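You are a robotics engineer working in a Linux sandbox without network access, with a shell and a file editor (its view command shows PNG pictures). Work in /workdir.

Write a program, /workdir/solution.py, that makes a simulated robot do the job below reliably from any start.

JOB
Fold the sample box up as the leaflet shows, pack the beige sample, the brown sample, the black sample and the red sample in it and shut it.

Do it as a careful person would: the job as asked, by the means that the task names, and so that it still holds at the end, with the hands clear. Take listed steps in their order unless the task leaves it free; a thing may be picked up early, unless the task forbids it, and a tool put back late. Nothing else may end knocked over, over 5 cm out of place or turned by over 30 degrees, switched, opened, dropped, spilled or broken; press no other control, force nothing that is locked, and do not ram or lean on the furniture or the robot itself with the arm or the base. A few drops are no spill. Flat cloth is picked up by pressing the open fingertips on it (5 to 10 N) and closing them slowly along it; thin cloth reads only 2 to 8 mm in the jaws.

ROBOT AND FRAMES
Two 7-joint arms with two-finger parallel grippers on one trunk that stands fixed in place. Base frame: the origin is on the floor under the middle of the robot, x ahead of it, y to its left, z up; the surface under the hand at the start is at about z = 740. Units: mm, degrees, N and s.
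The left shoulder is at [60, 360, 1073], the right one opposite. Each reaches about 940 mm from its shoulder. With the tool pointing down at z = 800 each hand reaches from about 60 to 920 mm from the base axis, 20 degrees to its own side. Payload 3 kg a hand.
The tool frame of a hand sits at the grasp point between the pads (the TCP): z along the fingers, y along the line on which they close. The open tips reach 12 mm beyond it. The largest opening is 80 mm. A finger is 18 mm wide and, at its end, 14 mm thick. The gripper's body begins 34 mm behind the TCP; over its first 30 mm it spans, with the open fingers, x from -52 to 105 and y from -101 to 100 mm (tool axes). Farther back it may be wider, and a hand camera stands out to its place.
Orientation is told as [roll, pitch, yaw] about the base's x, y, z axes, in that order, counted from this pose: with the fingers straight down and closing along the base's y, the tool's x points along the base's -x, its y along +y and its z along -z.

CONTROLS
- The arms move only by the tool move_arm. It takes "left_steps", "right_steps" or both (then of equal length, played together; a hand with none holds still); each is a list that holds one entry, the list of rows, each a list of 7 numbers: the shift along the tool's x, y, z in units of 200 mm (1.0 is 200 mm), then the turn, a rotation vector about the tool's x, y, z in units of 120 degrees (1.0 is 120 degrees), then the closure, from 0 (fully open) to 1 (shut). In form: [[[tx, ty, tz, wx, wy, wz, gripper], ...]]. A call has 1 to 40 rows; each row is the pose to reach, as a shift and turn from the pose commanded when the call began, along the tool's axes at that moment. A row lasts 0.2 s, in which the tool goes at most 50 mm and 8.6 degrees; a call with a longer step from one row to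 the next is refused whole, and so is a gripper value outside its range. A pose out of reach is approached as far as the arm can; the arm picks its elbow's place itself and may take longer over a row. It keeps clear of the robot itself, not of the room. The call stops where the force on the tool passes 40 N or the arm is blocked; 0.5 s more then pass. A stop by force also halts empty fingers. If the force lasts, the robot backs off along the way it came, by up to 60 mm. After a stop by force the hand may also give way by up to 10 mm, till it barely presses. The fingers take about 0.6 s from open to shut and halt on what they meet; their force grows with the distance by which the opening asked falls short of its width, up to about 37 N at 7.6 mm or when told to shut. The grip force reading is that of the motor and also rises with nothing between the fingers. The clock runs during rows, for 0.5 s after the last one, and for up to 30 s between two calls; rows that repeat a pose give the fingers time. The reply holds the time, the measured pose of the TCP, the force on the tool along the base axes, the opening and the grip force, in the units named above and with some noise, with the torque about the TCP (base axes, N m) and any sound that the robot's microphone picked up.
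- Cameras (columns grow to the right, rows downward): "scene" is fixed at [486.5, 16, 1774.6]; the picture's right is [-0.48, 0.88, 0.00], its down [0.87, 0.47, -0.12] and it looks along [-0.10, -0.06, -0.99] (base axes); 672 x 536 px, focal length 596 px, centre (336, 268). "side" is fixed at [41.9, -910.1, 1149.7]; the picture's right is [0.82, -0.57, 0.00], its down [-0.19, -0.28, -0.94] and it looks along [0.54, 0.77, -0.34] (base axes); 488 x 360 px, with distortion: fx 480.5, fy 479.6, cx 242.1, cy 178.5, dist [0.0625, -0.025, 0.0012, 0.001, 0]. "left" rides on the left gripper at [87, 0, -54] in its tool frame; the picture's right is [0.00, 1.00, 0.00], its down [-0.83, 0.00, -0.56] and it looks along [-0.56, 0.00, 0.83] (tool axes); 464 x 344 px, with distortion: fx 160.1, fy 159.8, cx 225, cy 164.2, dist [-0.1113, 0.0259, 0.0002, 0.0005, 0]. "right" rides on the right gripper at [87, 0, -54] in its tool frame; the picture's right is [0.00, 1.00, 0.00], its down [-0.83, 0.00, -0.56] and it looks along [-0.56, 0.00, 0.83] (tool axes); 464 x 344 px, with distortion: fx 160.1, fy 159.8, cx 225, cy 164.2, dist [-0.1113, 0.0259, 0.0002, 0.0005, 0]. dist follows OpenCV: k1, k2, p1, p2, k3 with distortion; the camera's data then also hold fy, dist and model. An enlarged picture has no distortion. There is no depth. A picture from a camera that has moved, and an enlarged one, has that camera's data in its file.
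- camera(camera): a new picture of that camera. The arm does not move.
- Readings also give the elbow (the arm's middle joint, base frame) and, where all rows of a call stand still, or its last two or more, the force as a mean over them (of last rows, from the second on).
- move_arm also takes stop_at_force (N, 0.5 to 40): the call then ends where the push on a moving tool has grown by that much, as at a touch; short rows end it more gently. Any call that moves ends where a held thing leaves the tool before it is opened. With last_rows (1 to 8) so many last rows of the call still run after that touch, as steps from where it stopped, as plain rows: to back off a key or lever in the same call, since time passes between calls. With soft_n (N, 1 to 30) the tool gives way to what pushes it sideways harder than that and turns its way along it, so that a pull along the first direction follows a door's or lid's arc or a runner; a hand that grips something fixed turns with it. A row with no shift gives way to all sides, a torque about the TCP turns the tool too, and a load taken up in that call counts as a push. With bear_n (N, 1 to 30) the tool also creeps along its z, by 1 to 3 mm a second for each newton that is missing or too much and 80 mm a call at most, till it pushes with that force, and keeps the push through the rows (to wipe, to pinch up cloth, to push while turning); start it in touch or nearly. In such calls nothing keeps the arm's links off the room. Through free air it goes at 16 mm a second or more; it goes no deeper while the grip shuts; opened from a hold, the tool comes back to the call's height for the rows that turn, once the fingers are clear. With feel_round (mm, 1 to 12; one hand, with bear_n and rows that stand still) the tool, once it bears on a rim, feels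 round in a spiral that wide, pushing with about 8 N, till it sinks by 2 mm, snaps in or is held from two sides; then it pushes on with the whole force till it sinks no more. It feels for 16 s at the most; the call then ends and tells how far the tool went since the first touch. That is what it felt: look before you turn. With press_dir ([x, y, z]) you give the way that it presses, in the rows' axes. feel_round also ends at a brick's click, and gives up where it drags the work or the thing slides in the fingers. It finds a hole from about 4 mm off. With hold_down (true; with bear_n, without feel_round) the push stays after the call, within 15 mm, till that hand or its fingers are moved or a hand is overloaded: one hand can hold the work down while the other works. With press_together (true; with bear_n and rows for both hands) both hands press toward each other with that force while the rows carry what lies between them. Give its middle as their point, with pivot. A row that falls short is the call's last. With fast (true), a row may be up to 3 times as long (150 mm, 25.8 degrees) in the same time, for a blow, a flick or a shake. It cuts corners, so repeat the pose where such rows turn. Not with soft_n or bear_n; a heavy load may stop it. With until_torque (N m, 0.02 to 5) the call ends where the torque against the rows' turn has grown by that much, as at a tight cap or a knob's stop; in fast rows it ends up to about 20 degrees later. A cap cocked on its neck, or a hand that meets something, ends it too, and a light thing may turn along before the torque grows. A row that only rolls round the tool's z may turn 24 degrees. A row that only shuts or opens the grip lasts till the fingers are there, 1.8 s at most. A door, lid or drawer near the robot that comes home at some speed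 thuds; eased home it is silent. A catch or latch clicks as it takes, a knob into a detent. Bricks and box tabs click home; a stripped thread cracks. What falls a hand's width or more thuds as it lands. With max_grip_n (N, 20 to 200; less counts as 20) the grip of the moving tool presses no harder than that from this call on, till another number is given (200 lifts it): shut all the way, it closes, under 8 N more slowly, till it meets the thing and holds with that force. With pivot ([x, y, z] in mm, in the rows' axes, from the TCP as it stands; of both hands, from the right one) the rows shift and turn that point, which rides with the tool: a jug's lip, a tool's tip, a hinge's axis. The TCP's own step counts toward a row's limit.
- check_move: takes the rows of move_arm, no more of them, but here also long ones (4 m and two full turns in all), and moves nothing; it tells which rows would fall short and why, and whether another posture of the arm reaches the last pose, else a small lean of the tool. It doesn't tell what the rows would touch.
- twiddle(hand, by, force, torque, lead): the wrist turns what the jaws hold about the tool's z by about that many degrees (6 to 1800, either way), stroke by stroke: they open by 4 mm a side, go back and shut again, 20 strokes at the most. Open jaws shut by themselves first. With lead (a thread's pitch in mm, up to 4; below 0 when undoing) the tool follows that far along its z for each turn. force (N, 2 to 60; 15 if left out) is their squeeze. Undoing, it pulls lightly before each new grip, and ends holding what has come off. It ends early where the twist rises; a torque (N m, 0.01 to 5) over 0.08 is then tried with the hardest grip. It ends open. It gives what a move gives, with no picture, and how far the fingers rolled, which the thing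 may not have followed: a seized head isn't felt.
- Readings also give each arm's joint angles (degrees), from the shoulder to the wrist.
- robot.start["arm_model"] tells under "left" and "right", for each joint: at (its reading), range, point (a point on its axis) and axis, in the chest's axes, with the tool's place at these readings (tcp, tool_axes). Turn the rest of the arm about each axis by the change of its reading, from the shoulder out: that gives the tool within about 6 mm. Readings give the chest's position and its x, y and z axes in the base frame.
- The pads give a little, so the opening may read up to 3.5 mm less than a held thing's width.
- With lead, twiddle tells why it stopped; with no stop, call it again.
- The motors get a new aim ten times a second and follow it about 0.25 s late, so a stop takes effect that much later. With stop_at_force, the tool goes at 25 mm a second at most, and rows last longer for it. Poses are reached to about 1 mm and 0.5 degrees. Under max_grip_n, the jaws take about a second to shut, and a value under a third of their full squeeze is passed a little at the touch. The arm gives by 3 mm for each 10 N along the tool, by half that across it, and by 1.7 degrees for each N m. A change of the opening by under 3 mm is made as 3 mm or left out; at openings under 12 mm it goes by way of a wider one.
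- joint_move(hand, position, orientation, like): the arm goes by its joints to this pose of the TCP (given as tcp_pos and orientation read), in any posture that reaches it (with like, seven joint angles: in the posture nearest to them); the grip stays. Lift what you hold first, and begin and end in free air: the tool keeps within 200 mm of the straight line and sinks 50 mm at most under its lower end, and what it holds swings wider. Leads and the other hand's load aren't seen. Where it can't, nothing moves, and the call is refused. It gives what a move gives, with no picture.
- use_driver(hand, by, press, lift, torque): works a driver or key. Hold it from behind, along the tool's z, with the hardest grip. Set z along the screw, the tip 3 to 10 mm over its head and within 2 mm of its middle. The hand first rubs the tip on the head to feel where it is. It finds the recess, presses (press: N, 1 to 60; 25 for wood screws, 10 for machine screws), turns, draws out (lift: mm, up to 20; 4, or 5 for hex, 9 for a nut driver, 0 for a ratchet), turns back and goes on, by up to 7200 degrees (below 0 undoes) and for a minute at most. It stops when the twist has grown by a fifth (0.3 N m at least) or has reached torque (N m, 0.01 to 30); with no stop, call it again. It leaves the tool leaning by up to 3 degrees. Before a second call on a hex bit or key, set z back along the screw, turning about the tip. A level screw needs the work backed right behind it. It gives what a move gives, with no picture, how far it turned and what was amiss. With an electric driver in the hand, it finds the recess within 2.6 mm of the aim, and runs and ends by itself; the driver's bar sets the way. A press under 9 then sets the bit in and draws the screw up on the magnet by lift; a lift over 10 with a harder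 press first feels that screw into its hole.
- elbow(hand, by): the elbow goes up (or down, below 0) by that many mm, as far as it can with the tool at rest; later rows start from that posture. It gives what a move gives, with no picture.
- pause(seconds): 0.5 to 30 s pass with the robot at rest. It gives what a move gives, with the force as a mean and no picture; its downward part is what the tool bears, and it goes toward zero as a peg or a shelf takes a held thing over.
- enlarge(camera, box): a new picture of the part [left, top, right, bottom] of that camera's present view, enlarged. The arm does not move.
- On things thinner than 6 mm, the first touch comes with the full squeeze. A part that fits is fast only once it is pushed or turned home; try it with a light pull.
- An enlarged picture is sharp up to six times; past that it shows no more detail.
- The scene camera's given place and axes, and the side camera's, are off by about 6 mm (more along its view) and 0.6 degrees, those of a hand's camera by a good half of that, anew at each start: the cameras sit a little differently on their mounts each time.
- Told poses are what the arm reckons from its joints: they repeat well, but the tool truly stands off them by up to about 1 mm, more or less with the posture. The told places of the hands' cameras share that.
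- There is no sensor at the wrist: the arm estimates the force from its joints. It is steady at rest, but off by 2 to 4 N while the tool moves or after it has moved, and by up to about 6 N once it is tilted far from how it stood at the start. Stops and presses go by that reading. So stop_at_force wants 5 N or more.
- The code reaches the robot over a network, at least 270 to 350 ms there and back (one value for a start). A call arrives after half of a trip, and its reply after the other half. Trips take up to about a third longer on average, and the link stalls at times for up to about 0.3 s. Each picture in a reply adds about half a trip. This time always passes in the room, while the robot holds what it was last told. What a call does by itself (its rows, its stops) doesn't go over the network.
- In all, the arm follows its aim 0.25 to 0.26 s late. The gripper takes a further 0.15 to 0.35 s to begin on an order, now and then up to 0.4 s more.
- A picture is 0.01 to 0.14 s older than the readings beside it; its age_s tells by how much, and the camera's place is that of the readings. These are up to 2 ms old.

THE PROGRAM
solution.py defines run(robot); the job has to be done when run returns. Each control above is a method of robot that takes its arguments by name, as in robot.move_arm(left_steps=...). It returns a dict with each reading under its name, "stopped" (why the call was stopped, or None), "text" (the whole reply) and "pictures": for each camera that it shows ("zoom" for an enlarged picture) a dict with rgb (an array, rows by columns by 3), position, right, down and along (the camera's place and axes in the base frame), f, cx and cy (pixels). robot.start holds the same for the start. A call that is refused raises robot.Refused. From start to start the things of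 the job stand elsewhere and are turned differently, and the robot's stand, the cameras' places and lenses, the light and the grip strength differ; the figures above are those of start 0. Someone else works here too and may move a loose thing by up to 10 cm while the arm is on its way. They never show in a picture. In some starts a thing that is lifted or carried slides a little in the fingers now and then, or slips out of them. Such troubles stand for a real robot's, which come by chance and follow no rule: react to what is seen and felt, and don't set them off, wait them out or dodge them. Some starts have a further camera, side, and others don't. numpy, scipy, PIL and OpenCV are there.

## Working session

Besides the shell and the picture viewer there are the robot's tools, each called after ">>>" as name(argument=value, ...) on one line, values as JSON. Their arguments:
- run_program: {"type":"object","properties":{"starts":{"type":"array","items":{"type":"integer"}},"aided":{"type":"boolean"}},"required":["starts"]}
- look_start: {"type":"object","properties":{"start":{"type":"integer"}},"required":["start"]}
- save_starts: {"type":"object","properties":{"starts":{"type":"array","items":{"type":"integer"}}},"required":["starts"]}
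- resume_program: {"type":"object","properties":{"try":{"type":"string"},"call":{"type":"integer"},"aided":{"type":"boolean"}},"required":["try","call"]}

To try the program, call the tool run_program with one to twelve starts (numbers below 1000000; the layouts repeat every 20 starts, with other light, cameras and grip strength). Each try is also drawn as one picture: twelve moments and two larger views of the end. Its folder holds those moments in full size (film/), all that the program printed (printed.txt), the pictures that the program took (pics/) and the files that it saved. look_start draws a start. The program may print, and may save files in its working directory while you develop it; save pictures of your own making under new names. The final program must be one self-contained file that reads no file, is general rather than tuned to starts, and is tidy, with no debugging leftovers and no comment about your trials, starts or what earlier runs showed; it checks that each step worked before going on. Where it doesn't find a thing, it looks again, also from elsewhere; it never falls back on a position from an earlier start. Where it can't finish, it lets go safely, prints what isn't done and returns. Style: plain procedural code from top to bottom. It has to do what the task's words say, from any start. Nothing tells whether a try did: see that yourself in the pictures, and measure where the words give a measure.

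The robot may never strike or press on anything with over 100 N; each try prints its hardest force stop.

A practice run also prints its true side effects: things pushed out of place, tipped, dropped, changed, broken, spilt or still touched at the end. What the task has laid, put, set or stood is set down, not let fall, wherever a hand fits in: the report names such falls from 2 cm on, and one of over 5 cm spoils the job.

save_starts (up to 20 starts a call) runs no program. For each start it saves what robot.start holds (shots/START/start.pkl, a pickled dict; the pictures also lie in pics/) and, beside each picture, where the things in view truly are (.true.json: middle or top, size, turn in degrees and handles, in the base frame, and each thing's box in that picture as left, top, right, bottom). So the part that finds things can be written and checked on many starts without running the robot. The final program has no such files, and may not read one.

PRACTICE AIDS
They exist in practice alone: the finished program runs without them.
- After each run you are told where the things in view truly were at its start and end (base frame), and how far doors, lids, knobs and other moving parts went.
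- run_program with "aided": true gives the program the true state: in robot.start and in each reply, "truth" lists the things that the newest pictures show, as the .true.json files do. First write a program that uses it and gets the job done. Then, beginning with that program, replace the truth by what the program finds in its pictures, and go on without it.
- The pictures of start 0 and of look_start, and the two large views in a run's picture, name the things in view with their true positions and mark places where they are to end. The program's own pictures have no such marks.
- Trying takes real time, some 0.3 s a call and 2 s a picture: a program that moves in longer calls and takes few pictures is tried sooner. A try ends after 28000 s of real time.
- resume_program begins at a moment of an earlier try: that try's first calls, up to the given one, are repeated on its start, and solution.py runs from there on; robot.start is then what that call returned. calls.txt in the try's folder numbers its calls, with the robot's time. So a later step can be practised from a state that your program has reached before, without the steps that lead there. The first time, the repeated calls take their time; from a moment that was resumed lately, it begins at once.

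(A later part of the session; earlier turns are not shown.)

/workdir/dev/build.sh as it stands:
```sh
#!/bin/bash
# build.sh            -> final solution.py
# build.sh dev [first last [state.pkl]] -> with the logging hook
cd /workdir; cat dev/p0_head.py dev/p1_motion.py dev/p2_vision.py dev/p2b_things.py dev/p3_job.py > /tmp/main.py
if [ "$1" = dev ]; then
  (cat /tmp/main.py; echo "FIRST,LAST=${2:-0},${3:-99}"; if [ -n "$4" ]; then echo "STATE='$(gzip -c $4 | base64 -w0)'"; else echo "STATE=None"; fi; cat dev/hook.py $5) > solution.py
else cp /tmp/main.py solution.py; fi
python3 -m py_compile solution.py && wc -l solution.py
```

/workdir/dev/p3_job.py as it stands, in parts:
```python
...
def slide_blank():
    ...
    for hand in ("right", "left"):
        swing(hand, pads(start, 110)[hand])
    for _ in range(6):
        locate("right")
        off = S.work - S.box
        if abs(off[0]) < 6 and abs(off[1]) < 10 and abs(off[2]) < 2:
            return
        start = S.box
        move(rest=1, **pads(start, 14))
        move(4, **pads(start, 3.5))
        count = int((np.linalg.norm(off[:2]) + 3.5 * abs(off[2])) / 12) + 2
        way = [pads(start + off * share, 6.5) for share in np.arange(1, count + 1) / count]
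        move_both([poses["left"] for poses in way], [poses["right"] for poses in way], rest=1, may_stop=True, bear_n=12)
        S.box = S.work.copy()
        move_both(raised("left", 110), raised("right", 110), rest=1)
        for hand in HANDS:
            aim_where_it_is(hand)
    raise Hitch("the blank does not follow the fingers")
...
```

```bash
cd /workdir && sed -i 's/move(rest=1, \*\*pads(start, 14))/play(pads(start, 14), rest=1)/; s/move(4, \*\*pads(start, 3.5))/play(pads(start, 3.5), 4)/' dev/p3_job.py && python3 -m pyflakes solution.py 2>&1 | head; cut -c1-200 runs/049_start8/log.txt | grep -v '^  ' | head -130
```

```text
python3.13: No module named pyflakes
==== stage 0 call 0
[1] survey:642 2.0 L[120.2 199.3 335.2] F[0 1 -1] w80.1 R[120.4 -200.5 335.1] F[0 0 0] w80.1 | box[50.4 -262.4 17.7] 
[4] survey:642 5.2 L[-29.8 200.3 335.1] F[1 0 -2] w80.1 R[-30.1 -200.1 335. ] F[-1 -1 -2] w80.1 | box[50.4 -262.4 17.7] 
[7] calibrate_cameras:658 joint 11.2 R[-22. -70.6 199.8] F[0 -1 -1] w80.1 q[-85 40 90 134 -50 58 -53] | box[-2. 4. 0.3] 
[8] calibrate_cameras:659 joint 14.2 L[74. 235.7 199.7] F[0 -1 -1] w80.1 q[-22 47 71 106 -49 66 -22] | box[-2. 4.1 0.3] 
[11] calibrate_cameras:658 joint 18.6 R[-22.1 -69.7 200. ] F[0 0 -1] w80.1 q[-85 45 91 133 -54 62 -140] | box[-2. 4.1 0.3] 
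[12] calibrate_cameras:659 joint 21.8 L[74.2 235.3 200. ] F[0 1 0] w80.1 q[-22 46 71 106 -49 65 67] | box[-2. 4.1 0.3] 
[14] SEE beige[358 57 155] e[-0.4 -3.2 2. ] black[514 244 150] e[-0.5 -2.8 1. ] brown[400 182 35] e[0.2 -2.4 0. ] red[603 66 65] e[0.5 -0.8 -1. ]
[15] get_ready:1189 joint 31.6 R[-109.7 -108. 200.4] F[0 0 -1] w80.1 q[-108 47 102 146 -54 61 33] | box[-1.1 1.7 0.1] 
[16] get_ready:1189 33.8 R[-109.6 -108.1 200.4] F[1 0 0] w0.0 | box[-1.1 1.7 0.1] 
[17] take:738 34.9 L[75.1 232.4 199.9] F[0 -1 0] w80.1 | box[-1.1 1.7 0.1] 
[18] take:744 36.0 L[75.1 232.4 199.9] F[0 -1 0] w80.1 | box[-1.1 1.7 0.1] 
[19] take:745 joint 38.4 L[118.6 495.7 120. ] F[1 -1 -2] w80.1 q[-69 50 81 138 -66 56 28] | box[-1.1 1.6 -0. ] 
[20] take:745 39.7 L[118.2 495.9 120.1] F[1 -1 -2] w65.0 | box[-1.1 1.6 -0. ] 
[21] take:747 41.2 L[118.2 496. 90.3] F[1 0 -1] w65.0 | box[-1.1 1.6 -0. ] 
[22] SEE black[515 245 148] e[1.5 -1.6 -1.5] brown[401 183 38] e[0.6 -1.2 2.5]
[23] take:747 44.8 L[120.8 496.1 39.5] F[1 0 -2] w65.0 | box[-1.1 1.6 -0. ] 
[24] SEE black[516 245 148] e[2.3 -2.2 -1.5]
[25] take:757 47.9 L[120.6 495.9 29.7] F[0 -1 -1] w65.0 | box[-1.1 1.6 -0. ] 
[26] take:758 50.0 L[121.3 495.3 4.2] F[1 1 -1] w65.0 | box[-1.1 1.6 -0. ] 
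[27] take:760 52.0 L[121.4 495.5 4.3] F[0 1 -1] w44.5 | box[-1.1 1.6 -0. ] 
[28] park:798 53.5 L[135.1 527.6 29.4] F[0 0 -1] w34.4 | box[-1.1 1.6 -0. ] | 4 (left hand): the held thing left the tool
[29] park:798 55.1 L[135.4 527.5 29.3] F[0 0 -1] w80.1 | box[-1.1 1.6 -0. ] 
PRINT move the black sample aside: the sample slipped out of the fingers
[30] withdraw:248 56.4 L[134.7 527.9 69.1] F[0 0 -1] w80.1 | box[-1.1 1.6 -0. ] 
[31] withdraw:252 57.9 L[162.4 508. 130.4] F[1 0 -1] w80.1 | box[-1.1 1.6 -0. ] 
[32] withdraw:252 59.4 R[-47.3 -148.7 200.3] F[0 0 -1] w0.0 | box[-1.1 1.6 -0. ] 
[33] take:738 60.5 L[163. 508.5 130.3] F[0 -1 -1] w80.1 | box[-1.1 1.6 -0. ] 
[34] take:744 61.6 L[163. 508.6 130.3] F[0 -1 -1] w80.1 | box[-1.1 1.6 -0. ] 
[35] take:745 joint 62.9 L[121. 495.3 119.4] F[1 0 -1] w80.1 q[-68 45 79 138 -62 52 24] | box[-1.1 1.6 -0. ] 
[36] take:745 64.3 L[121.3 495.3 119.5] F[1 0 -1] w65.0 | box[-1.1 1.6 -0. ] 
[37] take:747 65.8 L[121.5 495.7 90.6] F[0 1 -1] w65.0 | box[-1.1 1.6 -0. ] 
[38] SEE black[516 250 142] e[1.4 -2.2 -0.5]
[39] take:747 69.4 L[122.5 500.2 39.9] F[1 -1 -1] w65.0 | box[-1.1 1.6 -0. ] 
[40] SEE black[517 249 142] e[2.2 -2.8 -0.5]
[41] take:757 72.4 L[123.5 500.1 29.9] F[0 -1 0] w65.0 | box[-1.1 1.6 -0. ] 
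[42] take:758 74.4 L[123.5 499.5 3.9] F[0 1 -2] w65.0 | box[-1.1 1.6 -0. ] 
[43] take:760 76.5 L[123.7 499.7 4. ] F[0 1 -1] w44.5 | box[-1.1 1.6 -0. ] 
[44] park:798 78.2 L[135.2 528.1 29. ] F[1 2 -1] w44.5 | box[-1.1 1.6 -0. ] 
[45] park:799 80.2 L[136.1 528.2 4.1] F[-1 0 0] w44.5 | box[-1.1 1.6 -0. ] 
[46] park:800 81.7 L[135.9 528.3 2.8] F[-1 -1 -2] w65.5 | box[-1.1 1.6 -0. ] 
[47] park:802 83.0 L[135.9 528.1 60. ] F[0 -1 -2] w65.5 | box[-1.1 1.6 -0. ] 
[48] take:738 84.3 L[135.1 527.9 119.7] F[1 -1 -1] w65.5 | box[-1.1 1.6 -0. ] 
[49] take:744 85.3 L[134.9 528.4 120. ] F[1 0 -1] w65.5 | box[-1.1 1.6 -0. ] 
[50] take:745 joint 87.0 L[-7.9 471.4 120.3] F[0 -1 -1] w65.5 q[-72 64 90 152 -77 67 26] | box[-1.1 1.6 -0. ] 
[51] take:745 88.5 L[-7.7 471.5 120.2] F[0 -1 -1] w80.1 | box[-1.1 1.6 -0. ] 
[52] take:747 90.0 L[-7.8 472. 89.4] F[-1 -1 1] w80.1 | box[-1.2 1.7 0. ] 
[53] SEE brown[402 183 35] e[2. -1.5 0. ]
[54] take:747 93.5 L[-6.7 470.6 40.1] F[1 0 0] w80.1 | box[-1.2 1.7 0. ] 
[55] SEE brown[402 181 35] e[1.8 -2.9 0. ]
[56] take:757 96.5 L[-7.7 470. 30. ] F[-1 0 0] w80.1 | box[-1.2 1.7 0. ] 
[57] take:758 98.7 L[-7.3 470.1 4.2] F[1 0 -2] w80.1 | box[-1.2 1.7 0. ] 
[58] take:760 100.7 L[-7.3 470.1 4.3] F[1 0 -2] w65.5 | box[-1.2 1.7 0. ] 
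[59] park:798 104.1 L[240. 493.8 28.6] F[1 -1 -2] w65.5 | box[-1.1 1.6 -0. ] 
[60] park:799 106.5 L[239.9 493.1 4.1] F[1 -1 -2] w65.5 | box[-1.1 1.6 -0. ] | 6 (left hand): touch
[61] park:800 107.9 L[240. 493.2 4.1] F[1 -1 -2] w80.1 | box[-1.1 1.6 -0. ] 
[62] park:802 109.2 L[240.3 494. 59.6] F[1 0 -2] w80.1 | box[-1.1 1.6 -0. ] 
[63] take:738 111.3 L[240. 494.4 289.9] F[0 -1 -1] w80.1 | box[-1.1 1.6 -0. ] 
[64] take:744 112.4 L[239.9 494.1 289.4] F[0 0 -1] w80.1 | box[-1.1 1.6 -0. ] 
[65] take:745 joint 114.6 L[149. 298.3 289.8] F[1 0 0] w80.1 q[-36 42 80 103 -43 74 30] | box[-1.1 1.6 -0. ] 
[66] take:747 116.9 L[148.7 299.7 89.6] F[0 1 -2] w80.1 | box[-1.2 1.7 0. ] 
[67] SEE red[604 65 65] e[2.3 -1.7 -1. ]
[68] take:747 120.4 L[150.7 297.7 40.5] F[0 0 -1] w80.1 | box[-1.2 1.7 0. ] 
[69] SEE red[604 65 65] e[2.3 -1.7 -1. ]
[70] take:757 123.5 L[150.5 297.6 29.4] F[-1 0 -2] w80.1 | box[-1.2 1.7 0. ] 
[71] take:758 125.6 L[150.6 297.5 4.2] F[-1 0 -2] w80.1 | box[-1.2 1.7 0. ] 
[72] take:760 127.8 L[150.5 297.5 3.9] F[-1 0 -3] w65.5 | box[-1.2 1.7 0. ] 
[73] park:798 130.1 L[254. 343.5 28.8] F[0 0 -1] w65.5 | box[-1.2 1.7 0. ] 
[74] park:799 132.6 L[255.2 343.2 4.2] F[0 0 -2] w65.5 | box[-1.2 1.7 0. ] | 6 (left hand): touch
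[75] park:800 134.1 L[254.7 343.2 4.2] F[0 0 -2] w80.1 | box[-1.2 1.7 0. ] 
[76] park:802 135.3 L[254.6 343.3 60.1] F[0 0 -1] w80.1 | box[-1.2 1.7 0. ] 
[77] take:738 136.7 L[254.2 343.6 119.5] F[1 2 0] w80.1 | box[-1.2 1.7 0. ] 
[78] take:744 137.7 L[254. 343.2 119.5] F[0 2 0] w80.1 | box[-1.2 1.7 0. ] 
[79] take:745 joint 140.2 L[-87.8 364.9 120.3] F[0 -1 -1] w80.1 q[-45 41 84 147 -62 48 63] | box[-1.3 1.7 0. ] 
[80] take:745 141.5 L[-87.5 364.7 120.3] F[0 -1 -1] w65.0 | box[-1.3 1.7 0. ] 
[81] take:747 142.9 L[-86.7 364.6 89.6] F[-1 0 0] w65.0 | box[-1.3 1.7 0. ] 
[82] SEE beige[359 58 152] e[1.4 -1.9 -0.5]
[83] take:747 146.4 L[-84.9 365.1 40. ] F[-1 0 -1] w65.0 | box[-1.3 1.7 0. ] 
[84] SEE beige[361 57 152] e[3.2 -2.8 -0.5]
[85] take:757 149.3 L[-83.4 364.3 29.8] F[-1 -1 -2] w65.0 | box[-1.3 1.7 0. ] 
[86] take:758 151.3 L[-83.5 364. 4.2] F[0 -1 -2] w65.0 | box[-1.3 1.7 0. ] 
[87] take:760 153.5 L[-83.3 364.2 4.2] F[0 -1 -2] w44.5 | box[-1.3 1.7 0. ] 
[88] park:798 155.6 L[34.7 380.3 29.2] F[0 0 -1] w16.0 | box[-1.3 1.7 0. ] | 6 (left hand): the held thing left the tool
[89] park:798 157.2 L[34.7 380.4 29.2] F[0 0 -1] w79.5 | box[-1.3 1.7 0. ] 
PRINT move the beige sample aside: the sample slipped out of the fingers
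[90] withdraw:248 158.5 L[34.7 380.1 68.8] F[0 0 -3] w79.5 | box[-1.3 1.7 0. ] 
[91] withdraw:252 161.0 L[162.6 509. 129.8] F[1 0 -1] w79.5 | box[-1.1 1.6 -0. ] 
[92] withdraw:252 162.3 R[-47.9 -148.6 200.3] F[0 0 -1] w0.0 | box[-1.1 1.6 -0. ] 
[93] take:738 163.4 L[162.6 508.9 129.8] F[1 0 -1] w79.5 | box[-1.1 1.6 -0. ] 
[94] take:744 164.6 L[162.6 508.9 129.8] F[1 0 -1] w79.5 | box[-1.1 1.6 -0. ] 
[95] take:745 joint 166.5 L[-84.3 363.7 120.3] F[1 1 -1] w79.5 q[-45 41 84 146 -62 48 60] | box[-1.3 1.7 0. ] 
[96] take:745 168.1 L[-83.9 363.9 120.3] F[1 1 -1] w64.4 | box[-1.3 1.7 0. ] 
[97] take:747 169.5 L[-83. 364.1 89.9] F[0 0 -2] w64.4 | box[-1.3 1.7 0. ] 
[98] SEE
[99] look_for_samples:675 173.3 L[-82.6 364. 289.4] F[0 0 -1] w64.4 | box[-1.1 1.6 -0. ] 
[100] look_for_samples:676 joint 175.8 L[167.8 432.6 290. ] F[1 1 -2] w64.4 q[-65 40 94 119 -43 71 47] | box[-1.1 1.6 -0. ] 
[101] look_for_samples:676 178.0 L[168.5 434.2 289.9] F[1 1 -1] w79.5 | box[-1.1 1.6 -0. ] 
[102] SEE black[517 281 145] e[-0.1 -2.2 2. ] brown[628 285 35] e[-0. 3.9 0. ] red[687 141 65] e[0.2 -0.8 -1. ]
[103] look_for_samples:675 180.3 L[168.4 433.9 289.9] F[1 1 -1] w79.5 | box[-1.1 1.6 -0. ] 
[104] look_for_samples:676 joint 185.4 L[60.4 425.3 290.4] F[1 0 0] w79.5 q[-74 46 109 133 -46 72 -120] | box[-1.1 1.6 -0. ] 
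[105] SEE beige[424 84 145] e[-2.6 0.1 -1. ] black[517 283 145] e[0.2 -0.1 2. ]
[106] take:747 191.6 L[-15.2 371.2 39.3] F[1 2 -1] w66.4 | box[-1.3 1.7 0. ] 
[107] SEE beige[429 82 145] e[2.1 -1.9 -1. ]
[108] take:747 195.0 L[-11.2 367.1 40.3] F[1 1 -1] w66.4 | box[-1.2 1.6 0. ] 
[109] SEE beige[429 82 145] e[2.1 -1.9 -1. ]
[110] take:757 197.9 L[-11.7 366.7 29.7] F[1 -1 -1] w66.4 | box[-1.2 1.6 0. ] 
[111] take:758 200.1 L[-11.4 366.6 4.4] F[-1 0 -1] w66.4 | box[-1.2 1.6 0. ] 
[112] take:760 202.0 L[-11.4 366.6 4.5] F[-1 0 -1] w44.5 | box[-1.2 1.6 0. ] 
[113] park:798 206.1 L[332.2 422.5 28. ] F[0 -1 -1] w44.5 | box[-1.1 1.6 -0. ] 
[114] park:799 208.5 L[332.6 422.3 4.1] F[0 1 -1] w44.5 | box[-1.1 1.6 -0. ] | 6 (left hand): touch
[115] park:800 209.8 L[332.6 422.3 4.2] F[0 2 -1] w65.5 | box[-1.1 1.6 -0. ] 
[116] park:802 211.2 L[332.2 422.6 60. ] F[0 -1 0] w65.5 | box[-1.1 1.6 -0. ] 
[117] slide_blank:825 212.6 L[332.1 422.8 109.7] F[0 0 -2] w65.5 R[-47.7 -148.2 200.3] F[-1 0 -1] w0.0 | box[-1.1 1.6 -0. ] 
[118] slide_blank:827 joint 214.5 R[-0.1 -219.9 109.5] F[-2 1 1] w0.0 q[-68 55 64 105 -41 72 11] | box[-1.2 1.7 0. ] 
[119] slide_blank:827 joint 217.8 L[-0.2 40.1 110.3] F[-1 0 -2] w65.5 q[13 58 49 88 -66 44 88] | box[-1.1 1.6 0. ] 
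[120] slide_blank:827 219.9 L[-0.1 40.3 110.3] F[-1 0 -2] w0.0 | box[-1.1 1.6 0. ] 
[121] LOC r [550.1 -264.9 17.6] err [-0.3 -2.4 -0.1] hits 208 0.96
Traceback (most recent call last):
 File "solution.py", line 1352, in run
 try: _run(Proxy(robot))
 ~~~~^^^^^^^^^^^^^^
 File "solution.py", line 1246, in run
 step()
 ~~~~^^
 File "solution.py", line 1341, in go
 if FIRST<=i<=LAST: step()
 ~~~~^^
 File "solution.py", line 1191, in get_ready
 attempt("slide the blank to its place", slide_blank)
 ~~~~~~~^^^^^^^^^^^^^^^^^^^^^^^^^^^^^^^^^^^^^^^^^^^^^
```

```bash
cd /workdir && grep -n 'move(' dev/p3_job.py dev/p1_motion.py | grep -v 'move(hand\|move("left"\|move("right"\|joint_move' ; dev/build.sh dev
```

```text
1354 solution.py
```

>>> run_program(starts=[0,3], aided=true)

```text
start 0: the program ran to its end; ended at 461 s after 229 calls; force stops 2, the hardest at 40 N; side effects: none; picture: runs/050_start0/film.png
truly, at the start (base frame, mm): sample box middle [405.0, -167.0, 741.0], turned -169.0 degrees; sample middle [653.0, 170.0, 749.0], turned -1.0 degrees; sample box inside top [406.0, -168.0, 743.0], turned -169.0 degrees; sample middle [431.0, 160.0, 749.0], turned -92.0 degrees; sample middle [575.0, 78.0, 749.0], turned 35.0 degrees; sample middle [629.0, -69.0, 749.0], turned -152.0 degrees; leaflet middle [727.0, -374.0, 873.0], turned -98.0 degrees; sample box left front ear middle [492.0, -40.0, 741.0], turned to -0.0 degrees (shut 90.0, open 0.0); sample box left lid wing middle [544.0, -352.0, 741.0], turned to 0.0 degrees (shut 90.0, open 0.0); sample box left back ear middle [533.0, -248.0, 741.0], turned to 0.0 degrees (shut 90.0, open 0.0); sample box inner wall middle [374.0, -11.0, 741.0], turned to 0.0 degrees (shut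 90.0, open 0.0); sample box wall top middle [380.0, -37.0, 741.0], turned to -0.0 degrees (shut 90.0, open 0.0); sample box front wall middle [385.0, -63.0, 741.0], turned to -0.0 degrees (shut 90.0, open 0.0); sample box left side middle [513.0, -145.0, 741.0], turned to 0.0 degrees (shut 90.0, open 0.0); sample box lid middle [445.0, -368.0, 741.0], turned to 0.0 degrees (shut 90.0, open 0.0); sample box back wall middle [426.0, -270.0, 741.0], turned to -0.0 degrees (shut 90.0, open 0.0)
truly, at the end (base frame, mm): sample box middle [422.0, -30.0, 741.0], turned -179.0 degrees; sample middle [653.0, 170.0, 749.0], turned -1.0 degrees; sample box inside top [422.0, -32.0, 743.0], turned -179.0 degrees; sample middle [448.0, 279.0, 749.0], turned -93.0 degrees; sample middle [739.0, 99.0, 749.0], turned 35.0 degrees; sample middle [759.0, 211.0, 749.0], turned -152.0 degrees; sample box lid flap middle [430.0, -331.0, 742.0], turned to 0.4 degrees (shut 90.0, open 0.0); sample box wall top middle [419.0, 81.0, 782.0], turned to 42.3 degrees (shut 90.0, open 0.0); sample box inner wall middle [420.0, 59.0, 794.0], turned to 62.9 degrees (shut 90.0, open 0.0); sample box lid middle [427.0, -235.0, 741.0], turned to -0.0 degrees (shut 90.0, open 0.0); sample box left lid wing middle [528.0, -236.0, 742.0], turned to 0.8 degrees (shut 90.0, open 0.0); sample box front wall middle [420.0, 66.0, 760.0], turned to 51.3 degrees (shut 90.0, open 0.0); sample box left front ear middle [479.0, 53.0, 767.0], turned to 84.0 degrees (shut 90.0, open 0.0); leaflet middle [727.0, -374.0, 873.0], turned -98.0 degrees; sample box right lid wing middle [327.0, -241.0, 742.0], turned to 0.7 degrees (shut 90.0, open 0.0); sample box right front ear middle [361.0, 50.0, 767.0], turned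 to 83.8 degrees (shut 90.0, open 0.0)
truly, parts that move: sample box left front ear turns from 90 (shut) to 0 (open) degrees: -0 at the start, -24.5 to 149 on the way, 84 at the end; sample box left lid wing turns from 90 (shut) to 0 (open) degrees: 0 at the start, 0 to 1 on the way, 0.8 at the end; sample box left back ear turns from 90 (shut) to 0 (open) degrees: 0 at the start, -24.5 to 155.8 on the way, 83.8 at the end; sample box inner wall turns from 90 (shut) to 0 (open) degrees: 0 at the start, 0 to 108.5 on the way, 62.9 at the end; sample box wall top turns from 90 (shut) to 0 (open) degrees: -0 at the start, -0.5 to 96.4 on the way, 42.3 at the end; sample box front wall turns from 90 (shut) to 0 (open) degrees: -0 at the start, -0 to 91.4 on the way, 51.3 at the end; sample box left side turns from 90 (shut) to 0 (open) degrees: 0 at the start, 0 to 144.9 on the way, 85.8 at the end; sample box lid turns from 90 (shut) to 0 (open) degrees: 0 at the start, -0.1 to 0 on the way, -0 at the end
lock the front wall: stopped in row 2 (right hand): the force on the tool passed its limit at 40 N (the readings are from after the stop); the commanded pose is now the measured one
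lock the front wall: stopped in row 6 (left hand): the held thing left the tool; the commanded pose is now the measured one
lock the front wall: stopped in row 9 (left hand): the held thing left the tool; the commanded pose is now the measured one
Stopped: could not lock the front wall.  Not done: locking the front wall, folding the wings and the flap, raising the back wall, packing the samples, shutting the lid.

start 3: the program ran to its end; ended at 725 s after 340 calls; force stops 1, the hardest at 40 N; side effects: none; picture: runs/050_start3/film.png
truly, at the start (base frame, mm): sample box middle [562.0, -94.0, 741.0], turned -155.0 degrees; sample middle [462.0, 308.0, 749.0], turned 89.0 degrees; sample box inside top [563.0, -96.0, 743.0], turned -155.0 degrees; sample middle [385.0, 152.0, 749.0], turned 142.0 degrees; sample middle [603.0, 279.0, 749.0], turned -78.0 degrees; sample middle [502.0, 170.0, 749.0], turned -165.0 degrees; leaflet middle [858.0, -122.0, 873.0], turned -77.0 degrees; sample box left back ear middle [706.0, -142.0, 741.0], turned to 0.0 degrees (shut 90.0, open 0.0); sample box back wall middle [607.0, -190.0, 741.0], turned to -0.0 degrees (shut 90.0, open 0.0); sample box left side middle [662.0, -47.0, 741.0], turned to 0.0 degrees (shut 90.0, open 0.0); sample box left lid wing middle [742.0, -240.0, 741.0], turned to 0.0 degrees (shut 90.0, open 0.0); sample box lid middle [650.0, -280.0, 741.0], turned to 0.0 degrees (shut 90.0, open 0.0); sample box right back ear middle [508.0, -236.0, 741.0], turned to 0.0 degrees (shut 90.0, open 0.0); sample box left front ear middle [616.0, 50.0, 741.0], turned to -0.0 degrees (shut 90.0, open 0.0); sample box right side middle [463.0, -142.0, 741.0], turned to 0.0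 degrees (shut 90.0, open 0.0); sample box front wall middle [517.0, 1.0, 741.0], turned to -0.0 degrees (shut 90.0, open 0.0)
truly, at the end (base frame, mm): sample box middle [497.0, -17.0, 742.0], turned -180.0 degrees; sample middle [462.0, 308.0, 749.0], turned 89.0 degrees; sample box inside top [497.0, -19.0, 743.0], turned -180.0 degrees; sample middle [449.0, 430.0, 749.0], turned 142.0 degrees; sample middle [603.0, 279.0, 749.0], turned -78.0 degrees; sample middle [550.0, 382.0, 749.0], turned -164.0 degrees; sample box lid flap middle [500.0, -304.0, 760.0], turned to 74.9 degrees (shut 90.0, open 0.0); sample box wall top middle [497.0, 62.0, 789.0], turned to 79.4 degrees (shut 90.0, open 0.0); sample box front wall middle [497.0, 65.0, 765.0], turned to 89.5 degrees (shut 90.0, open 0.0); sample box inner wall middle [497.0, 58.0, 767.0], turned to 99.6 degrees (shut 90.0, open 0.0); sample box left front ear middle [555.0, 62.0, 766.0], turned to 89.6 degrees (shut 90.0, open 0.0); sample box right front ear middle [439.0, 61.0, 766.0], turned to 89.6 degrees (shut 90.0, open 0.0); sample box lid middle [499.0, -222.0, 741.0], turned to 0.0 degrees (shut 90.0, open 0.0); sample box right lid wing middle [419.0, -226.0, 759.0], turned to 95.3 degrees (shut 90.0, open 0.0); sample box left lid wing middle [580.0, -225.0, 760.0], turned to 94.5 degrees (shut 90.0, open 0.0); sample box left side middle [584.0, -16.0, 765.0], turned to 88.7 degrees (shut 90.0, open 0.0)
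truly, parts that move: sample box left back ear turns from 90 (shut) to 0 (open) degrees: 0 at the start, -19.8 to 151.3 on the way, 81.2 at the end; sample box back wall turns from 90 (shut) to 0 (open) degrees: -0 at the start, -0.1 to 0.1 on the way, -0 at the end; sample box left side turns from 90 (shut) to 0 (open) degrees: 0 at the start, 0 to 143.2 on the way, 88.7 at the end; sample box left lid wing turns from 90 (shut) to 0 (open) degrees: 0 at the start, 0 to 158.1 on the way, 94.5 at the end; sample box lid turns from 90 (shut) to 0 (open) degrees: 0 at the start, -0.1 to 0.2 on the way, 0 at the end; sample box right back ear turns from 90 (shut) to 0 (open) degrees: 0 at the start, -24.4 to 151.9 on the way, 81.8 at the end; sample box left front ear turns from 90 (shut) to 0 (open) degrees: -0 at the start, -19.8 to 154.9 on the way, 89.6 at the end; sample box right side turns from 90 (shut) to 0 (open) degrees: 0 at the start, 0 to 144.9 on the way, 88.7 at the end
move the red sample aside: the sample slipped out of the fingers
fold the near wing: the finger missed the panel
fold the near wing: the finger missed the panel
fold the far wing: the finger missed the panel
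fold the flap: the box was not seen clearly
fold the flap: the box was not seen clearly
fold the flap: the box was not seen clearly
Stopped: could not fold the flap.  Not done: folding the wings and the flap, raising the back wall, packing the samples, shutting the lid.
```

```bash
cd /workdir; sed -n '/==== stage 1/,$p' runs/050_start0/log.txt | cut -c1-220
```

```text
==== stage 1 call 82
[83] withdraw:252 144.9 L[56. 286.9 131.3] F[0 0 0] w0.0 | 
[84] withdraw:252 146.9 R[37.2 -397.1 130.8] F[2 1 1] w0.0 | 
[85] hold_down:869 joint 148.8 L[0.2 93.1 129.7] F[0 2 1] w0.0 q[-45 47 80 136 -50 57 73] | 
[86] hold_down:869 151.3 L[-0.3 95.1 129.6] F[1 0 2] w79.9 | 
[87] LOC l [418. -19. 1.8] err [-0.4 1. 0.3] hits 170 0.76
[88] hold_down:871 153.8 L[0. 97.4 10. ] F[-2 -2 0] w79.9 | 
[89] hold_down:873 155.6 L[0.4 95.4 4.2] F[-2 7 29] w79.9 | 
[90] press_down:239 157.2 L[0.4 95.3 4.2] F[-2 7 29] w79.9 | 
[91] press_down:239 158.8 L[0.5 95.3 4.2] F[-1 0 28] w79.9 | 
[92] inspect:885 joint 160.9 R[-0.3 -199.9 150.4] F[2 0 0] w0.0 q[-80 55 96 152 -68 62 -24] lF[-2 0 28] | 
[93] LOC r [419.1 -21.3 1.4] err [0.7 -0.9 -0.2] hits 206 0.98
[94] crease:923 joint 163.6 R[154.4 -54.9 100. ] F[1 0 0] w0.0 q[-36 60 70 116 -65 56 -25] lF[-1 0 27] | 
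[95] touch_table:895 165.6 R[153.8 -55.3 4. ] F[1 0 0] w0.0 lF[-1 0 27] | 
[96] touch_table:897 167.8 R[154.3 -55.2 1.4] F[2 -1 1] w0.0 lF[-1 0 27] | | 7 (right hand): touch
[97] crease:928 171.6 R[130.5 -56.9 30.9] F[9 -2 0] w0.0 lF[-3 0 28] | sF=42 box[-2.7 0.5 -0.7] 
[98] crease:930 173.8 R[151.1 -54.9 3.1] F[3 0 2] w0.0 lF[-4 0 27] | sF=17 box[-2.7 0.5 -0.7] 
[99] crease:933 176.0 R[133.4 -55.5 18.7] F[6 1 -1] w0.0 lF[-4 1 28] | sF=38 box[-2.7 0.5 -0.7] 
[100] crease:935 178.0 R[110. -55.5 35. ] F[6 1 0] w0.0 lF[-4 0 27] | sF=74 box[-2.9 0.5 -0.8] 
[101] crease:936 180.4 R[70.6 -54.7 22.5] F[6 0 16] w0.0 lF[-4 0 27] | sF=141 efF=-12 ebF=-12 box[-2.9 0.5 -0.8] 
[102] crease:937 pause 189.2 lF[-4 0 27] rF[4 1 13] | sF=145 efF=-24 ebF=-24 box[-2.9 0.5 -0.8] 
[103] crease:939 192.0 R[122.6 -55.3 99.1] F[2 1 0] w0.0 lF[-3 0 26] | sF=86 efF=-10 ebF=-10 box[-2.9 0.5 -0.8] 
[104] inspect:885 joint 194.4 R[-0.8 -199.9 150.2] F[1 0 0] w0.0 q[-82 46 97 153 -61 55 -28] lF[-4 0 27] | box[-2.9 0.6 -0.8] 
[105] LOC r [418.3 -22.3 0.5] err [2. -1.6 -0.2] hits 156 0.93
[106] LOC r [418.4 -22.3 0.4] err [2.1 -1.6 -0.2] hits 158 0.95
[107] crease:923 joint 197.4 R[-154.3 -54.9 99.8] F[1 0 1] w0.0 q[-54 76 86 160 -90 71 15] lF[-3 -1 27] | box[-2.1 1.6 0.2] 
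[108] touch_table:895 199.4 R[-155. -55.1 4.3] F[2 1 1] w0.0 lF[-3 0 27] | box[-2.1 1.6 0.2] 
[109] touch_table:897 202.2 R[-154.3 -54.6 -2.3] F[1 -1 1] w0.0 lF[-3 0 27] | box[-2.1 1.6 0.2] 
[110] crease:928 206.0 R[-130.5 -56.1 31.1] F[-9 -3 2] w0.0 lF[1 0 27] | sN=40 box[2.9 2.6 1.6] 
[111] crease:930 208.2 R[-151.3 -55.2 3.3] F[1 2 0] w0.0 lF[1 0 27] | sN=15 box[2.9 2.6 1.6] 
[112] crease:933 210.4 R[-133.5 -55.1 19. ] F[-3 -1 0] w0.0 lF[1 0 27] | sN=36 box[2.9 2.6 1.6] 
[113] crease:935 212.4 R[-110.8 -54.2 36.4] F[-3 0 3] w0.0 lF[1 0 27] | sN=71 box[2.9 2.6 1.6] 
[114] crease:936 214.8 R[-69. -53.6 22.7] F[-3 1 14] w0.0 lF[1 0 27] | sN=141 efN=-12 ebN=-12 box[2.9 2.6 1.6] 
[115] crease:937 pause 223.6 lF[1 0 27] rF[-1 2 11] | sN=144 efN=-23 ebN=-23 box[2.9 2.6 1.6] 
[116] crease:939 226.4 R[-122.4 -55.3 99.9] F[1 0 0] w0.0 lF[1 1 28] | sN=85 efN=-9 ebN=-9 box[2.9 2.6 1.6] 
[117] inspect:885 joint 228.3 R[-0.1 -201.1 150.5] F[1 0 0] w0.0 q[-84 46 97 153 -61 55 -27] lF[1 1 28] | box[2.9 2.6 1.6] 
[118] LOC r [421.3 -21.2 2.1] err [-0. -1.5 0.1] hits 118 0.99
==== stage 2 call 118
[119] LOC r [421.4 -21.2 2.1] err [0.1 -1.5 0.1] hits 119 1.00
[120] fold_ear:957 234.2 R[-96.5 -120.6 12.1] F[0 1 0] w45.9 lF[1 0 28] | box[-0.1 1.6 -0.1] 
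[121] fold_ear:959 238.2 R[-20.6 -88.9 22.7] F[1 -1 0] w45.9 lF[1 0 27] | sN=82 ebN=88 box[-0.1 1.6 -0.1] 
[122] fold_ear:961 241.6 R[-37.9 -55.9 22.8] F[2 1 -1] w45.9 lF[1 0 28] | sN=74 ebN=152 
[123] fold_ear:962 244.0 R[-19.7 -86.2 100.7] F[2 1 1] w45.9 lF[1 2 27] | ebN=82 
[124] inspect:885 joint 247.4 R[0. -200.5 150.2] F[1 0 0] w45.9 q[-82 46 96 152 -61 54 -29] lF[0 1 28] | box[-0.4 1.6 -0.1] 
[125] LOC r [421.6 -21.2 2. ] err [0.5 -1.5 0. ] hits 128 0.98
[126] LOC r [421.6 -21.1 2. ] err [0.6 -1.4 0. ] hits 127 0.98
[127] fold_ear:957 250.6 R[96.4 -122.5 12.5] F[2 1 0] w45.9 lF[0 3 29] | 
[128] fold_ear:959 254.6 R[20.7 -88.2 22.1] F[1 1 0] w45.9 lF[0 3 29] | sF=82 ebF=89 
[129] fold_ear:961 258.0 R[39. -55.8 22.2] F[2 -1 0] w45.9 lF[0 3 29] | sF=74 ebF=156 
[130] fold_ear:962 260.4 R[19.5 -86.7 100.4] F[1 1 0] w45.9 lF[0 3 29] | ebF=84 
[131] inspect:885 joint 262.3 R[-1. -200.2 149.7] F[1 0 0] w45.9 q[-82 46 96 152 -62 54 -29] lF[0 -1 27] | 
[132] LOC r [421.6 -21.2 2. ] err [0.7 -1.5 0.1] hits 140 0.99
[133] withdraw:252 264.9 R[34.7 -400.5 150.6] F[1 0 0] w45.9 lF[-1 0 29] | 
[134] withdraw:248 266.1 L[3.5 99.4 33.8] F[-1 1 0] w79.9 | box[-1.3 1.6 -0.2] 
[135] withdraw:252 268.6 L[56.1 290.1 130.8] F[0 -2 0] w79.9 | box[-1.4 1.6 -0.2] 
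[136] hold_down:869 joint 270.9 R[0.3 -99.7 129.9] F[0 -1 0] w45.9 q[-60 52 88 148 -81 56 -94] | box[-1.3 1.6 -0.2] 
[137] hold_down:869 272.2 R[0.3 -99.7 129.9] F[0 -1 0] w79.9 | box[-1.3 1.6 -0.2] 
[138] LOC r [421.5 -20.9 2. ] err [1.3 -1.4 0.2] hits 161 1.00
[139] hold_down:871 274.7 R[0.2 -100.1 9.7] F[1 0 0] w79.9 | 
[140] hold_down:873 276.5 R[0.1 -100.3 4.5] F[0 -5 28] w79.9 | 
[141] press_down:239 278.1 R[0.1 -100.3 4.5] F[0 -5 28] w79.9 | box[-1.1 1.5 -0.2] 
[142] press_down:239 279.7 R[0. -100.3 4.5] F[2 -1 27] w79.9 | box[-1.1 1.5 -0.2] 
[143] inspect:885 joint 282.2 L[-0.8 115.2 130.3] F[0 2 0] w79.9 q[-52 43 84 143 -60 51 -10] rF[2 0 27] | 
[144] inspect:885 283.6 L[-0.7 115.1 130.3] F[0 1 0] w45.9 rF[2 -1 27] | 
[145] LOC l [417.1 -18.7 2. ] err [-3.2 0.7 0.3] hits 43 0.78
[146] fold_ear:957 286.2 L[96.8 121.9 12.9] F[0 -1 1] w45.9 rF[2 -1 27] | box[3.2 -0.7 -0.3] 
[147] fold_ear:959 290.2 L[20.6 88. 22.2] F[0 1 -1] w45.9 rF[2 -1 27] | sF=81 efF=90 box[3.2 -0.7 -0.2] 
[148] fold_ear:961 293.7 L[38. 55.9 22.1] F[-2 0 1] w45.9 rF[2 -1 27] | sF=74 efF=149 box[3.2 -0.7 -0.3] 
[149] fold_ear:962 296.1 L[19.6 86.1 99.5] F[1 0 1] w45.9 rF[2 -1 27] | efF=80 box[3.2 -0.7 -0.3] 
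[150] inspect:885 joint 297.4 L[0. 115. 130.4] F[1 1 -2] w45.9 q[-52 42 84 144 -60 50 -10] rF[2 -2 30] | box[3.2 -0.7 -0.3] 
[151] LOC l [420.2 -18.6 2. ] err [-0.1 0.8 0.2] hits 55 0.82
[152] LOC l [420. -18.6 2.1] err [-0.2 0.8 0.3] hits 56 0.84
[153] fold_ear:957 300.5 L[-97.9 122.4 13.1] F[0 0 2] w45.9 rF[2 0 27] | 
[154] fold_ear:959 304.5 L[-20.6 88.5 21.8] F[0 2 0] w45.9 rF[2 -1 27] | sN=79 efN=90 
[155] fold_ear:961 307.9 L[-37.6 55.7 21.6] F[2 1 -1] w45.9 rF[2 -1 27] | sN=74 efN=155 
[156] fold_ear:962 310.3 L[-19.3 86.6 100. ] F[1 -1 0] w45.9 rF[2 -1 27] | efN=84 
[157] inspect:885 joint 311.5 L[-1. 114.1 129.9] F[0 -1 0] w45.9 q[-52 42 84 143 -60 51 -10] rF[2 -3 29] | 
[158] LOC l [418.1 -18.9 2.1] err [-2.2 0.6 0.4] hits 59 0.74
==== stage 3 call 158
[159] LOC l [418.6 -18.6 2.2] err [-1.7 0.8 0.5] hits 58 0.73
[160] straighten_sides:971 315.0 L[-92.4 52.7 33.4] F[-1 1 0] w36.0 rF[2 -1 28] | box[1.7 -0.8 -0.5] 
[161] straighten_sides:972 317.8 L[-69.8 52.2 33.4] F[-1 -1 0] w36.0 rF[2 -1 27] | sN=87 box[1.7 -0.8 -0.5] 
[162] straighten_sides:973 319.6 L[-83. 52.7 90. ] F[0 1 0] w36.0 rF[2 -1 27] | sN=86 box[1.8 -0.8 -0.5] 
[163] straighten_sides:971 321.8 L[94.7 52.9 32.5] F[1 0 1] w36.0 rF[2 -1 27] | box[1.6 -0.8 -0.4] 
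[164] straighten_sides:972 323.8 L[71.1 52.7 33.8] F[4 -1 2] w36.3 rF[2 -1 27] | sF=92 
[165] straighten_sides:973 325.6 L[84.9 53.4 90.4] F[1 0 -1] w36.0 rF[2 -1 27] | sF=86 box[1.6 -0.8 -0.4] 
[166] lock_front_wall:1013 joint 328.5 L[45. 169.6 130.2] F[2 0 2] w36.0 q[-58 44 82 139 -54 55 66] rF[2 -1 28] | box[1.8 -0.8 -0.5] 
[167] lock_front_wall:1013 330.1 L[44.8 169.4 130.3] F[2 0 2] w0.0 rF[2 -1 27] | box[1.8 -0.8 -0.5] 
OUT inner wall true 0.4
[169] touch_table:895 332.7 L[44.2 204.5 3.2] F[0 0 1] w0.0 rF[2 -1 27] | box[1.6 -0.8 -0.4] 
[170] touch_table:897 335.0 L[44.6 204.6 1.1] F[0 1 2] w0.0 rF[2 -2 28] | box[1.6 -0.8 -0.4] | 8 (left hand): touch
[171] raise_front_wall:998 339.6 L[46.3 167. 52.5] F[1 4 3] w0.0 rF[1 -4 28] | fw=5 top=37 in=21 box[2. -1.8 -0.6] 
[172] raise_front_wall:1001 342.4 L[45.1 154.3 21. ] F[1 0 1] w79.9 rF[1 -3 28] | fw=-0 top=14 in=6 box[2. -1.8 -0.6] 
[173] raise_front_wall:1002 350.2 L[58.2 44.4 85.7] F[0 3 2] w79.9 rF[3 -3 27] | sF=81 efF=87 fw=76 top=28 in=13 box[4.6 -1.8 -1.7] 
[174] raise_front_wall:1004 353.4 L[57.8 119.3 144.9] F[0 -1 0] w79.9 rF[4 -2 25] | efF=80 top=17 in=8 box[4.8 -1.7 -1.9] 
[175] raise_front_wall:1005 355.2 L[44.9 169.7 130.5] F[-1 -2 0] w79.9 rF[3 -4 30] | box[4.8 -1.7 -1.9] 
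[177] lock_front_wall:1018 358.4 L[57.7 163.3 57.1] F[0 1 0] w70.0 rF[3 -3 27] | fw=52 box[4.5 -1.6 -1.6] 
[178] lock_front_wall:1019 362.0 L[58.8 80.3 39.7] F[0 5 7] w70.0 rF[3 -4 27] | efF=98 efN=100 fw=91 top=52 in=36 box[4.2 -1.7 -1.5] 
[179] lock_front_wall:1021 364.4 L[58.2 67.3 44.3] F[0 -1 5] w44.6 rF[3 -4 27] | sF=84 efN=97 top=60 in=29 box[4.2 -1.7 -1.5] 
[180] lock_front_wall:1022 366.4 L[57.6 63.8 25.2] F[0 0 6] w44.6 rF[3 -3 27] | sF=88 efF=93 efN=93 top=80 in=52 box[4.2 -1.7 -1.5] 
[181] lock_front_wall:1023 369.0 L[51.8 68.9 10.9] F[1 -2 4] w31.4 rF[3 -3 27] | sF=90 efF=90 efN=90 fw=89 top=96 in=58 box[4.2 -1.7 -1.5] 
[182] lock_front_wall:1024 370.2 L[51.5 69. 12.3] F[-1 -1 9] w8.9 rF[2 -1 2] | top=72 in=108 box[5.1 -9.8 -0.4] | 2 (right hand): passed its limit at 40 N 
[183] press_down:239 371.8 R[2.9 -102.7 4.3] F[0 -6 27] w79.9 | box[5. -9.7 -0.3] 
PRINT lock the front wall: stopped in row 2 (right hand): the force on the tool passed its limit at 40 N (the readings are from after the stop); the commanded pose is now the measured one
[184] withdraw:246 373.6 L[51.3 69.2 12.5] F[0 1 2] w34.0 rF[0 -5 27] | top=70 box[5. -9.7 -0.3] 
[185] withdraw:248 374.8 L[54.9 70.3 49.7] F[-2 1 1] w34.0 rF[0 -6 27] | box[5. -9.7 -0.3] 
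[186] withdraw:252 377.8 L[61.1 284.4 131.1] F[-1 -1 0] w34.0 rF[0 -6 28] | sN=88 box[5. -9.6 -0.3] 
[187] withdraw:248 379.0 R[-4.3 -102.2 34.1] F[1 1 0] w79.9 | sF=86 sN=86 efN=84 in=63 box[4.8 -9.8 -0.5] 
[188] withdraw:252 381.8 R[37.6 -403.7 130.5] F[1 -1 0] w79.9 | efF=84 fw=51 top=49 box[4.6 -9.8 -0.5] 
[189] withdraw:252 383.8 L[61.3 287.6 131.7] F[-1 1 0] w34.0 | box[4.6 -9.8 -0.5] 
[190] withdraw:252 385.0 R[38.2 -403.4 130.5] F[1 -1 0] w79.9 | box[4.6 -9.8 -0.5] 
[191] hold_down:869 joint 387.4 R[-0.1 -99.6 129.9] F[1 1 0] w79.9 q[-59 56 89 148 -83 60 -93] | box[4.8 -9.8 -0.5] 
[192] LOC r [424.3 -29.8 1.9] err [0.9 -1.5 0.2] hits 123 1.00
[193] hold_down:871 389.9 R[0.2 -99.4 9.4] F[1 0 0] w79.9 | 
[194] hold_down:873 391.6 R[0. -100. 4.4] F[-1 -5 26] w79.9 | 
[195] press_down:239 393.2 R[-0. -100. 4.4] F[-1 -3 26] w79.9 | 
[196] press_down:239 394.8 R[0. -100. 4.4] F[1 -2 29] w79.9 | 
[197] lock_front_wall:1013 joint 396.7 L[44.6 169.4 130.2] F[0 1 1] w34.0 q[-55 45 81 138 -54 56 67] rF[1 -2 28] | 
[198] lock_front_wall:1013 398.0 L[44.3 169.7 130.4] F[0 1 0] w0.0 rF[1 -2 29] | 
[200] lock_front_wall:1018 401.3 L[57.6 162.6 57. ] F[0 -1 1] w69.6 rF[1 -1 29] | 
[201] lock_front_wall:1019 404.9 L[57.5 80. 38.6] F[0 1 0] w69.6 rF[1 -1 28] | 
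[202] lock_front_wall:1021 407.3 L[58.9 72.9 42.2] F[0 10 -2] w47.9 rF[0 -3 29] | efF=86 efN=86 fw=69 top=15 in=96 
[203] lock_front_wall:1022 409.6 L[58.1 64.3 25.2] F[1 3 0] w44.2 rF[0 -3 29] | efF=89 efN=89 fw=87 top=52 in=79 | 6 (left hand): the held thing left the tool
PRINT lock the front wall: stopped in row 6 (left hand): the held thing left the tool; the commanded pose is now the measured one
[204] withdraw:248 410.8 L[65.2 63.8 64.7] F[-1 0 0] w43.9 rF[0 -3 29] | efF=84 fw=51 top=45 in=63 
[205] withdraw:252 414.0 L[54.5 298. 129.7] F[0 -2 2] w43.9 rF[1 -4 29] | efN=84 
[206] withdraw:248 415.2 R[-7.4 -101.2 33.5] F[1 0 -1] w79.9 | 
[207] withdraw:252 418.0 R[35. -391.4 131.4] F[2 0 0] w79.9 | 
[208] withdraw:252 419.2 L[52.9 298.5 130.6] F[0 1 -1] w43.9 | 
[209] withdraw:252 420.4 R[34.9 -391.6 131.3] F[2 -1 0] w79.9 | 
[210] hold_down:869 joint 422.8 R[-0.1 -100.2 130.5] F[0 0 1] w79.9 q[-62 52 88 149 -81 56 -95] | 
[211] LOC r [424. -30.4 1.5] err [0.8 -1.2 0.3] hits 121 0.99
[212] hold_down:871 425.3 R[-0.3 -99.5 8.7] F[1 0 0] w79.9 | 
[213] hold_down:873 427.1 R[0.4 -99.4 4.4] F[0 -4 23] w79.9 | 
[214] press_down:239 428.7 R[0.4 -99.4 4.4] F[-1 -2 27] w79.9 | 
[215] lock_front_wall:1013 joint 431.2 L[44.3 169.9 130.5] F[1 1 0] w43.9 q[-55 44 81 137 -53 55 66] rF[-1 -3 26] | 
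[216] lock_front_wall:1013 432.8 L[44.2 170.4 130.9] F[0 2 0] w0.0 rF[-1 -3 26] | 
[218] lock_front_wall:1018 436.0 L[58.2 163.1 57.5] F[-2 1 0] w70.0 rF[0 -5 27] | 
[219] lock_front_wall:1019 439.6 L[58. 79.7 37.8] F[-1 2 0] w70.0 rF[0 -5 27] | box[-1.2 1.7 -0.2] 
[220] lock_front_wall:1021 442.5 L[59.4 72.6 41.8] F[1 11 1] w48.8 rF[0 -6 27] | sF=84 efF=86 efN=86 fw=70 top=13 in=93 
[221] lock_front_wall:1022 445.1 L[59.4 65.2 25.1] F[2 2 3] w45.5 rF[0 -4 27] | efF=89 efN=89 fw=86 top=30 in=96 
[222] lock_front_wall:1023 448.0 L[53.2 71.4 11.5] F[0 3 0] w29.7 rF[0 -3 26] | sF=87 efF=91 efN=91 fw=90 top=60 in=93 box[-1.7 1.8 0.2] | 9 (left hand): the held thing left the tool
PRINT lock the front wall: stopped in row 9 (left hand): the held thing left the tool; the commanded pose is now the measured one
[223] withdraw:248 449.1 L[52.3 69.7 16.5] F[-1 1 2] w29.4 rF[1 1 3] | efF=89 efN=89 fw=88 top=64 in=88 | 2 (right hand): passed its limit at 40 N 
[224] press_down:239 450.6 R[0.8 -99.1 4.2] F[1 -4 28] w79.9 | 
[225] withdraw:252 454.0 L[54.2 298.7 130. ] F[-1 0 1] w29.0 rF[1 -5 29] | efF=84 efN=84 
[226] withdraw:248 455.2 R[-6.8 -99.3 34.4] F[0 -1 0] w79.9 | in=63 box[-1.7 0.2 -0.1] 
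[227] withdraw:252 458.0 R[37.6 -391. 131.5] F[1 0 1] w79.9 | fw=51 top=42 box[-1.9 0.3 -0.1] 
PRINT Stopped: could not lock the front wall. Not done: locking the front wall, folding the wings and the flap, raising the back wall, packing the samples, shutting the lid.
[228] withdraw:252 459.9 L[52.9 299.9 129.9] F[2 0 0] w29.0 | box[-1.9 0.3 -0.1] 
[229] withdraw:252 461.1 R[37.6 -390.1 131.7] F[2 0 1] w79.9 | box[-1.9 0.3 -0.1] 
```

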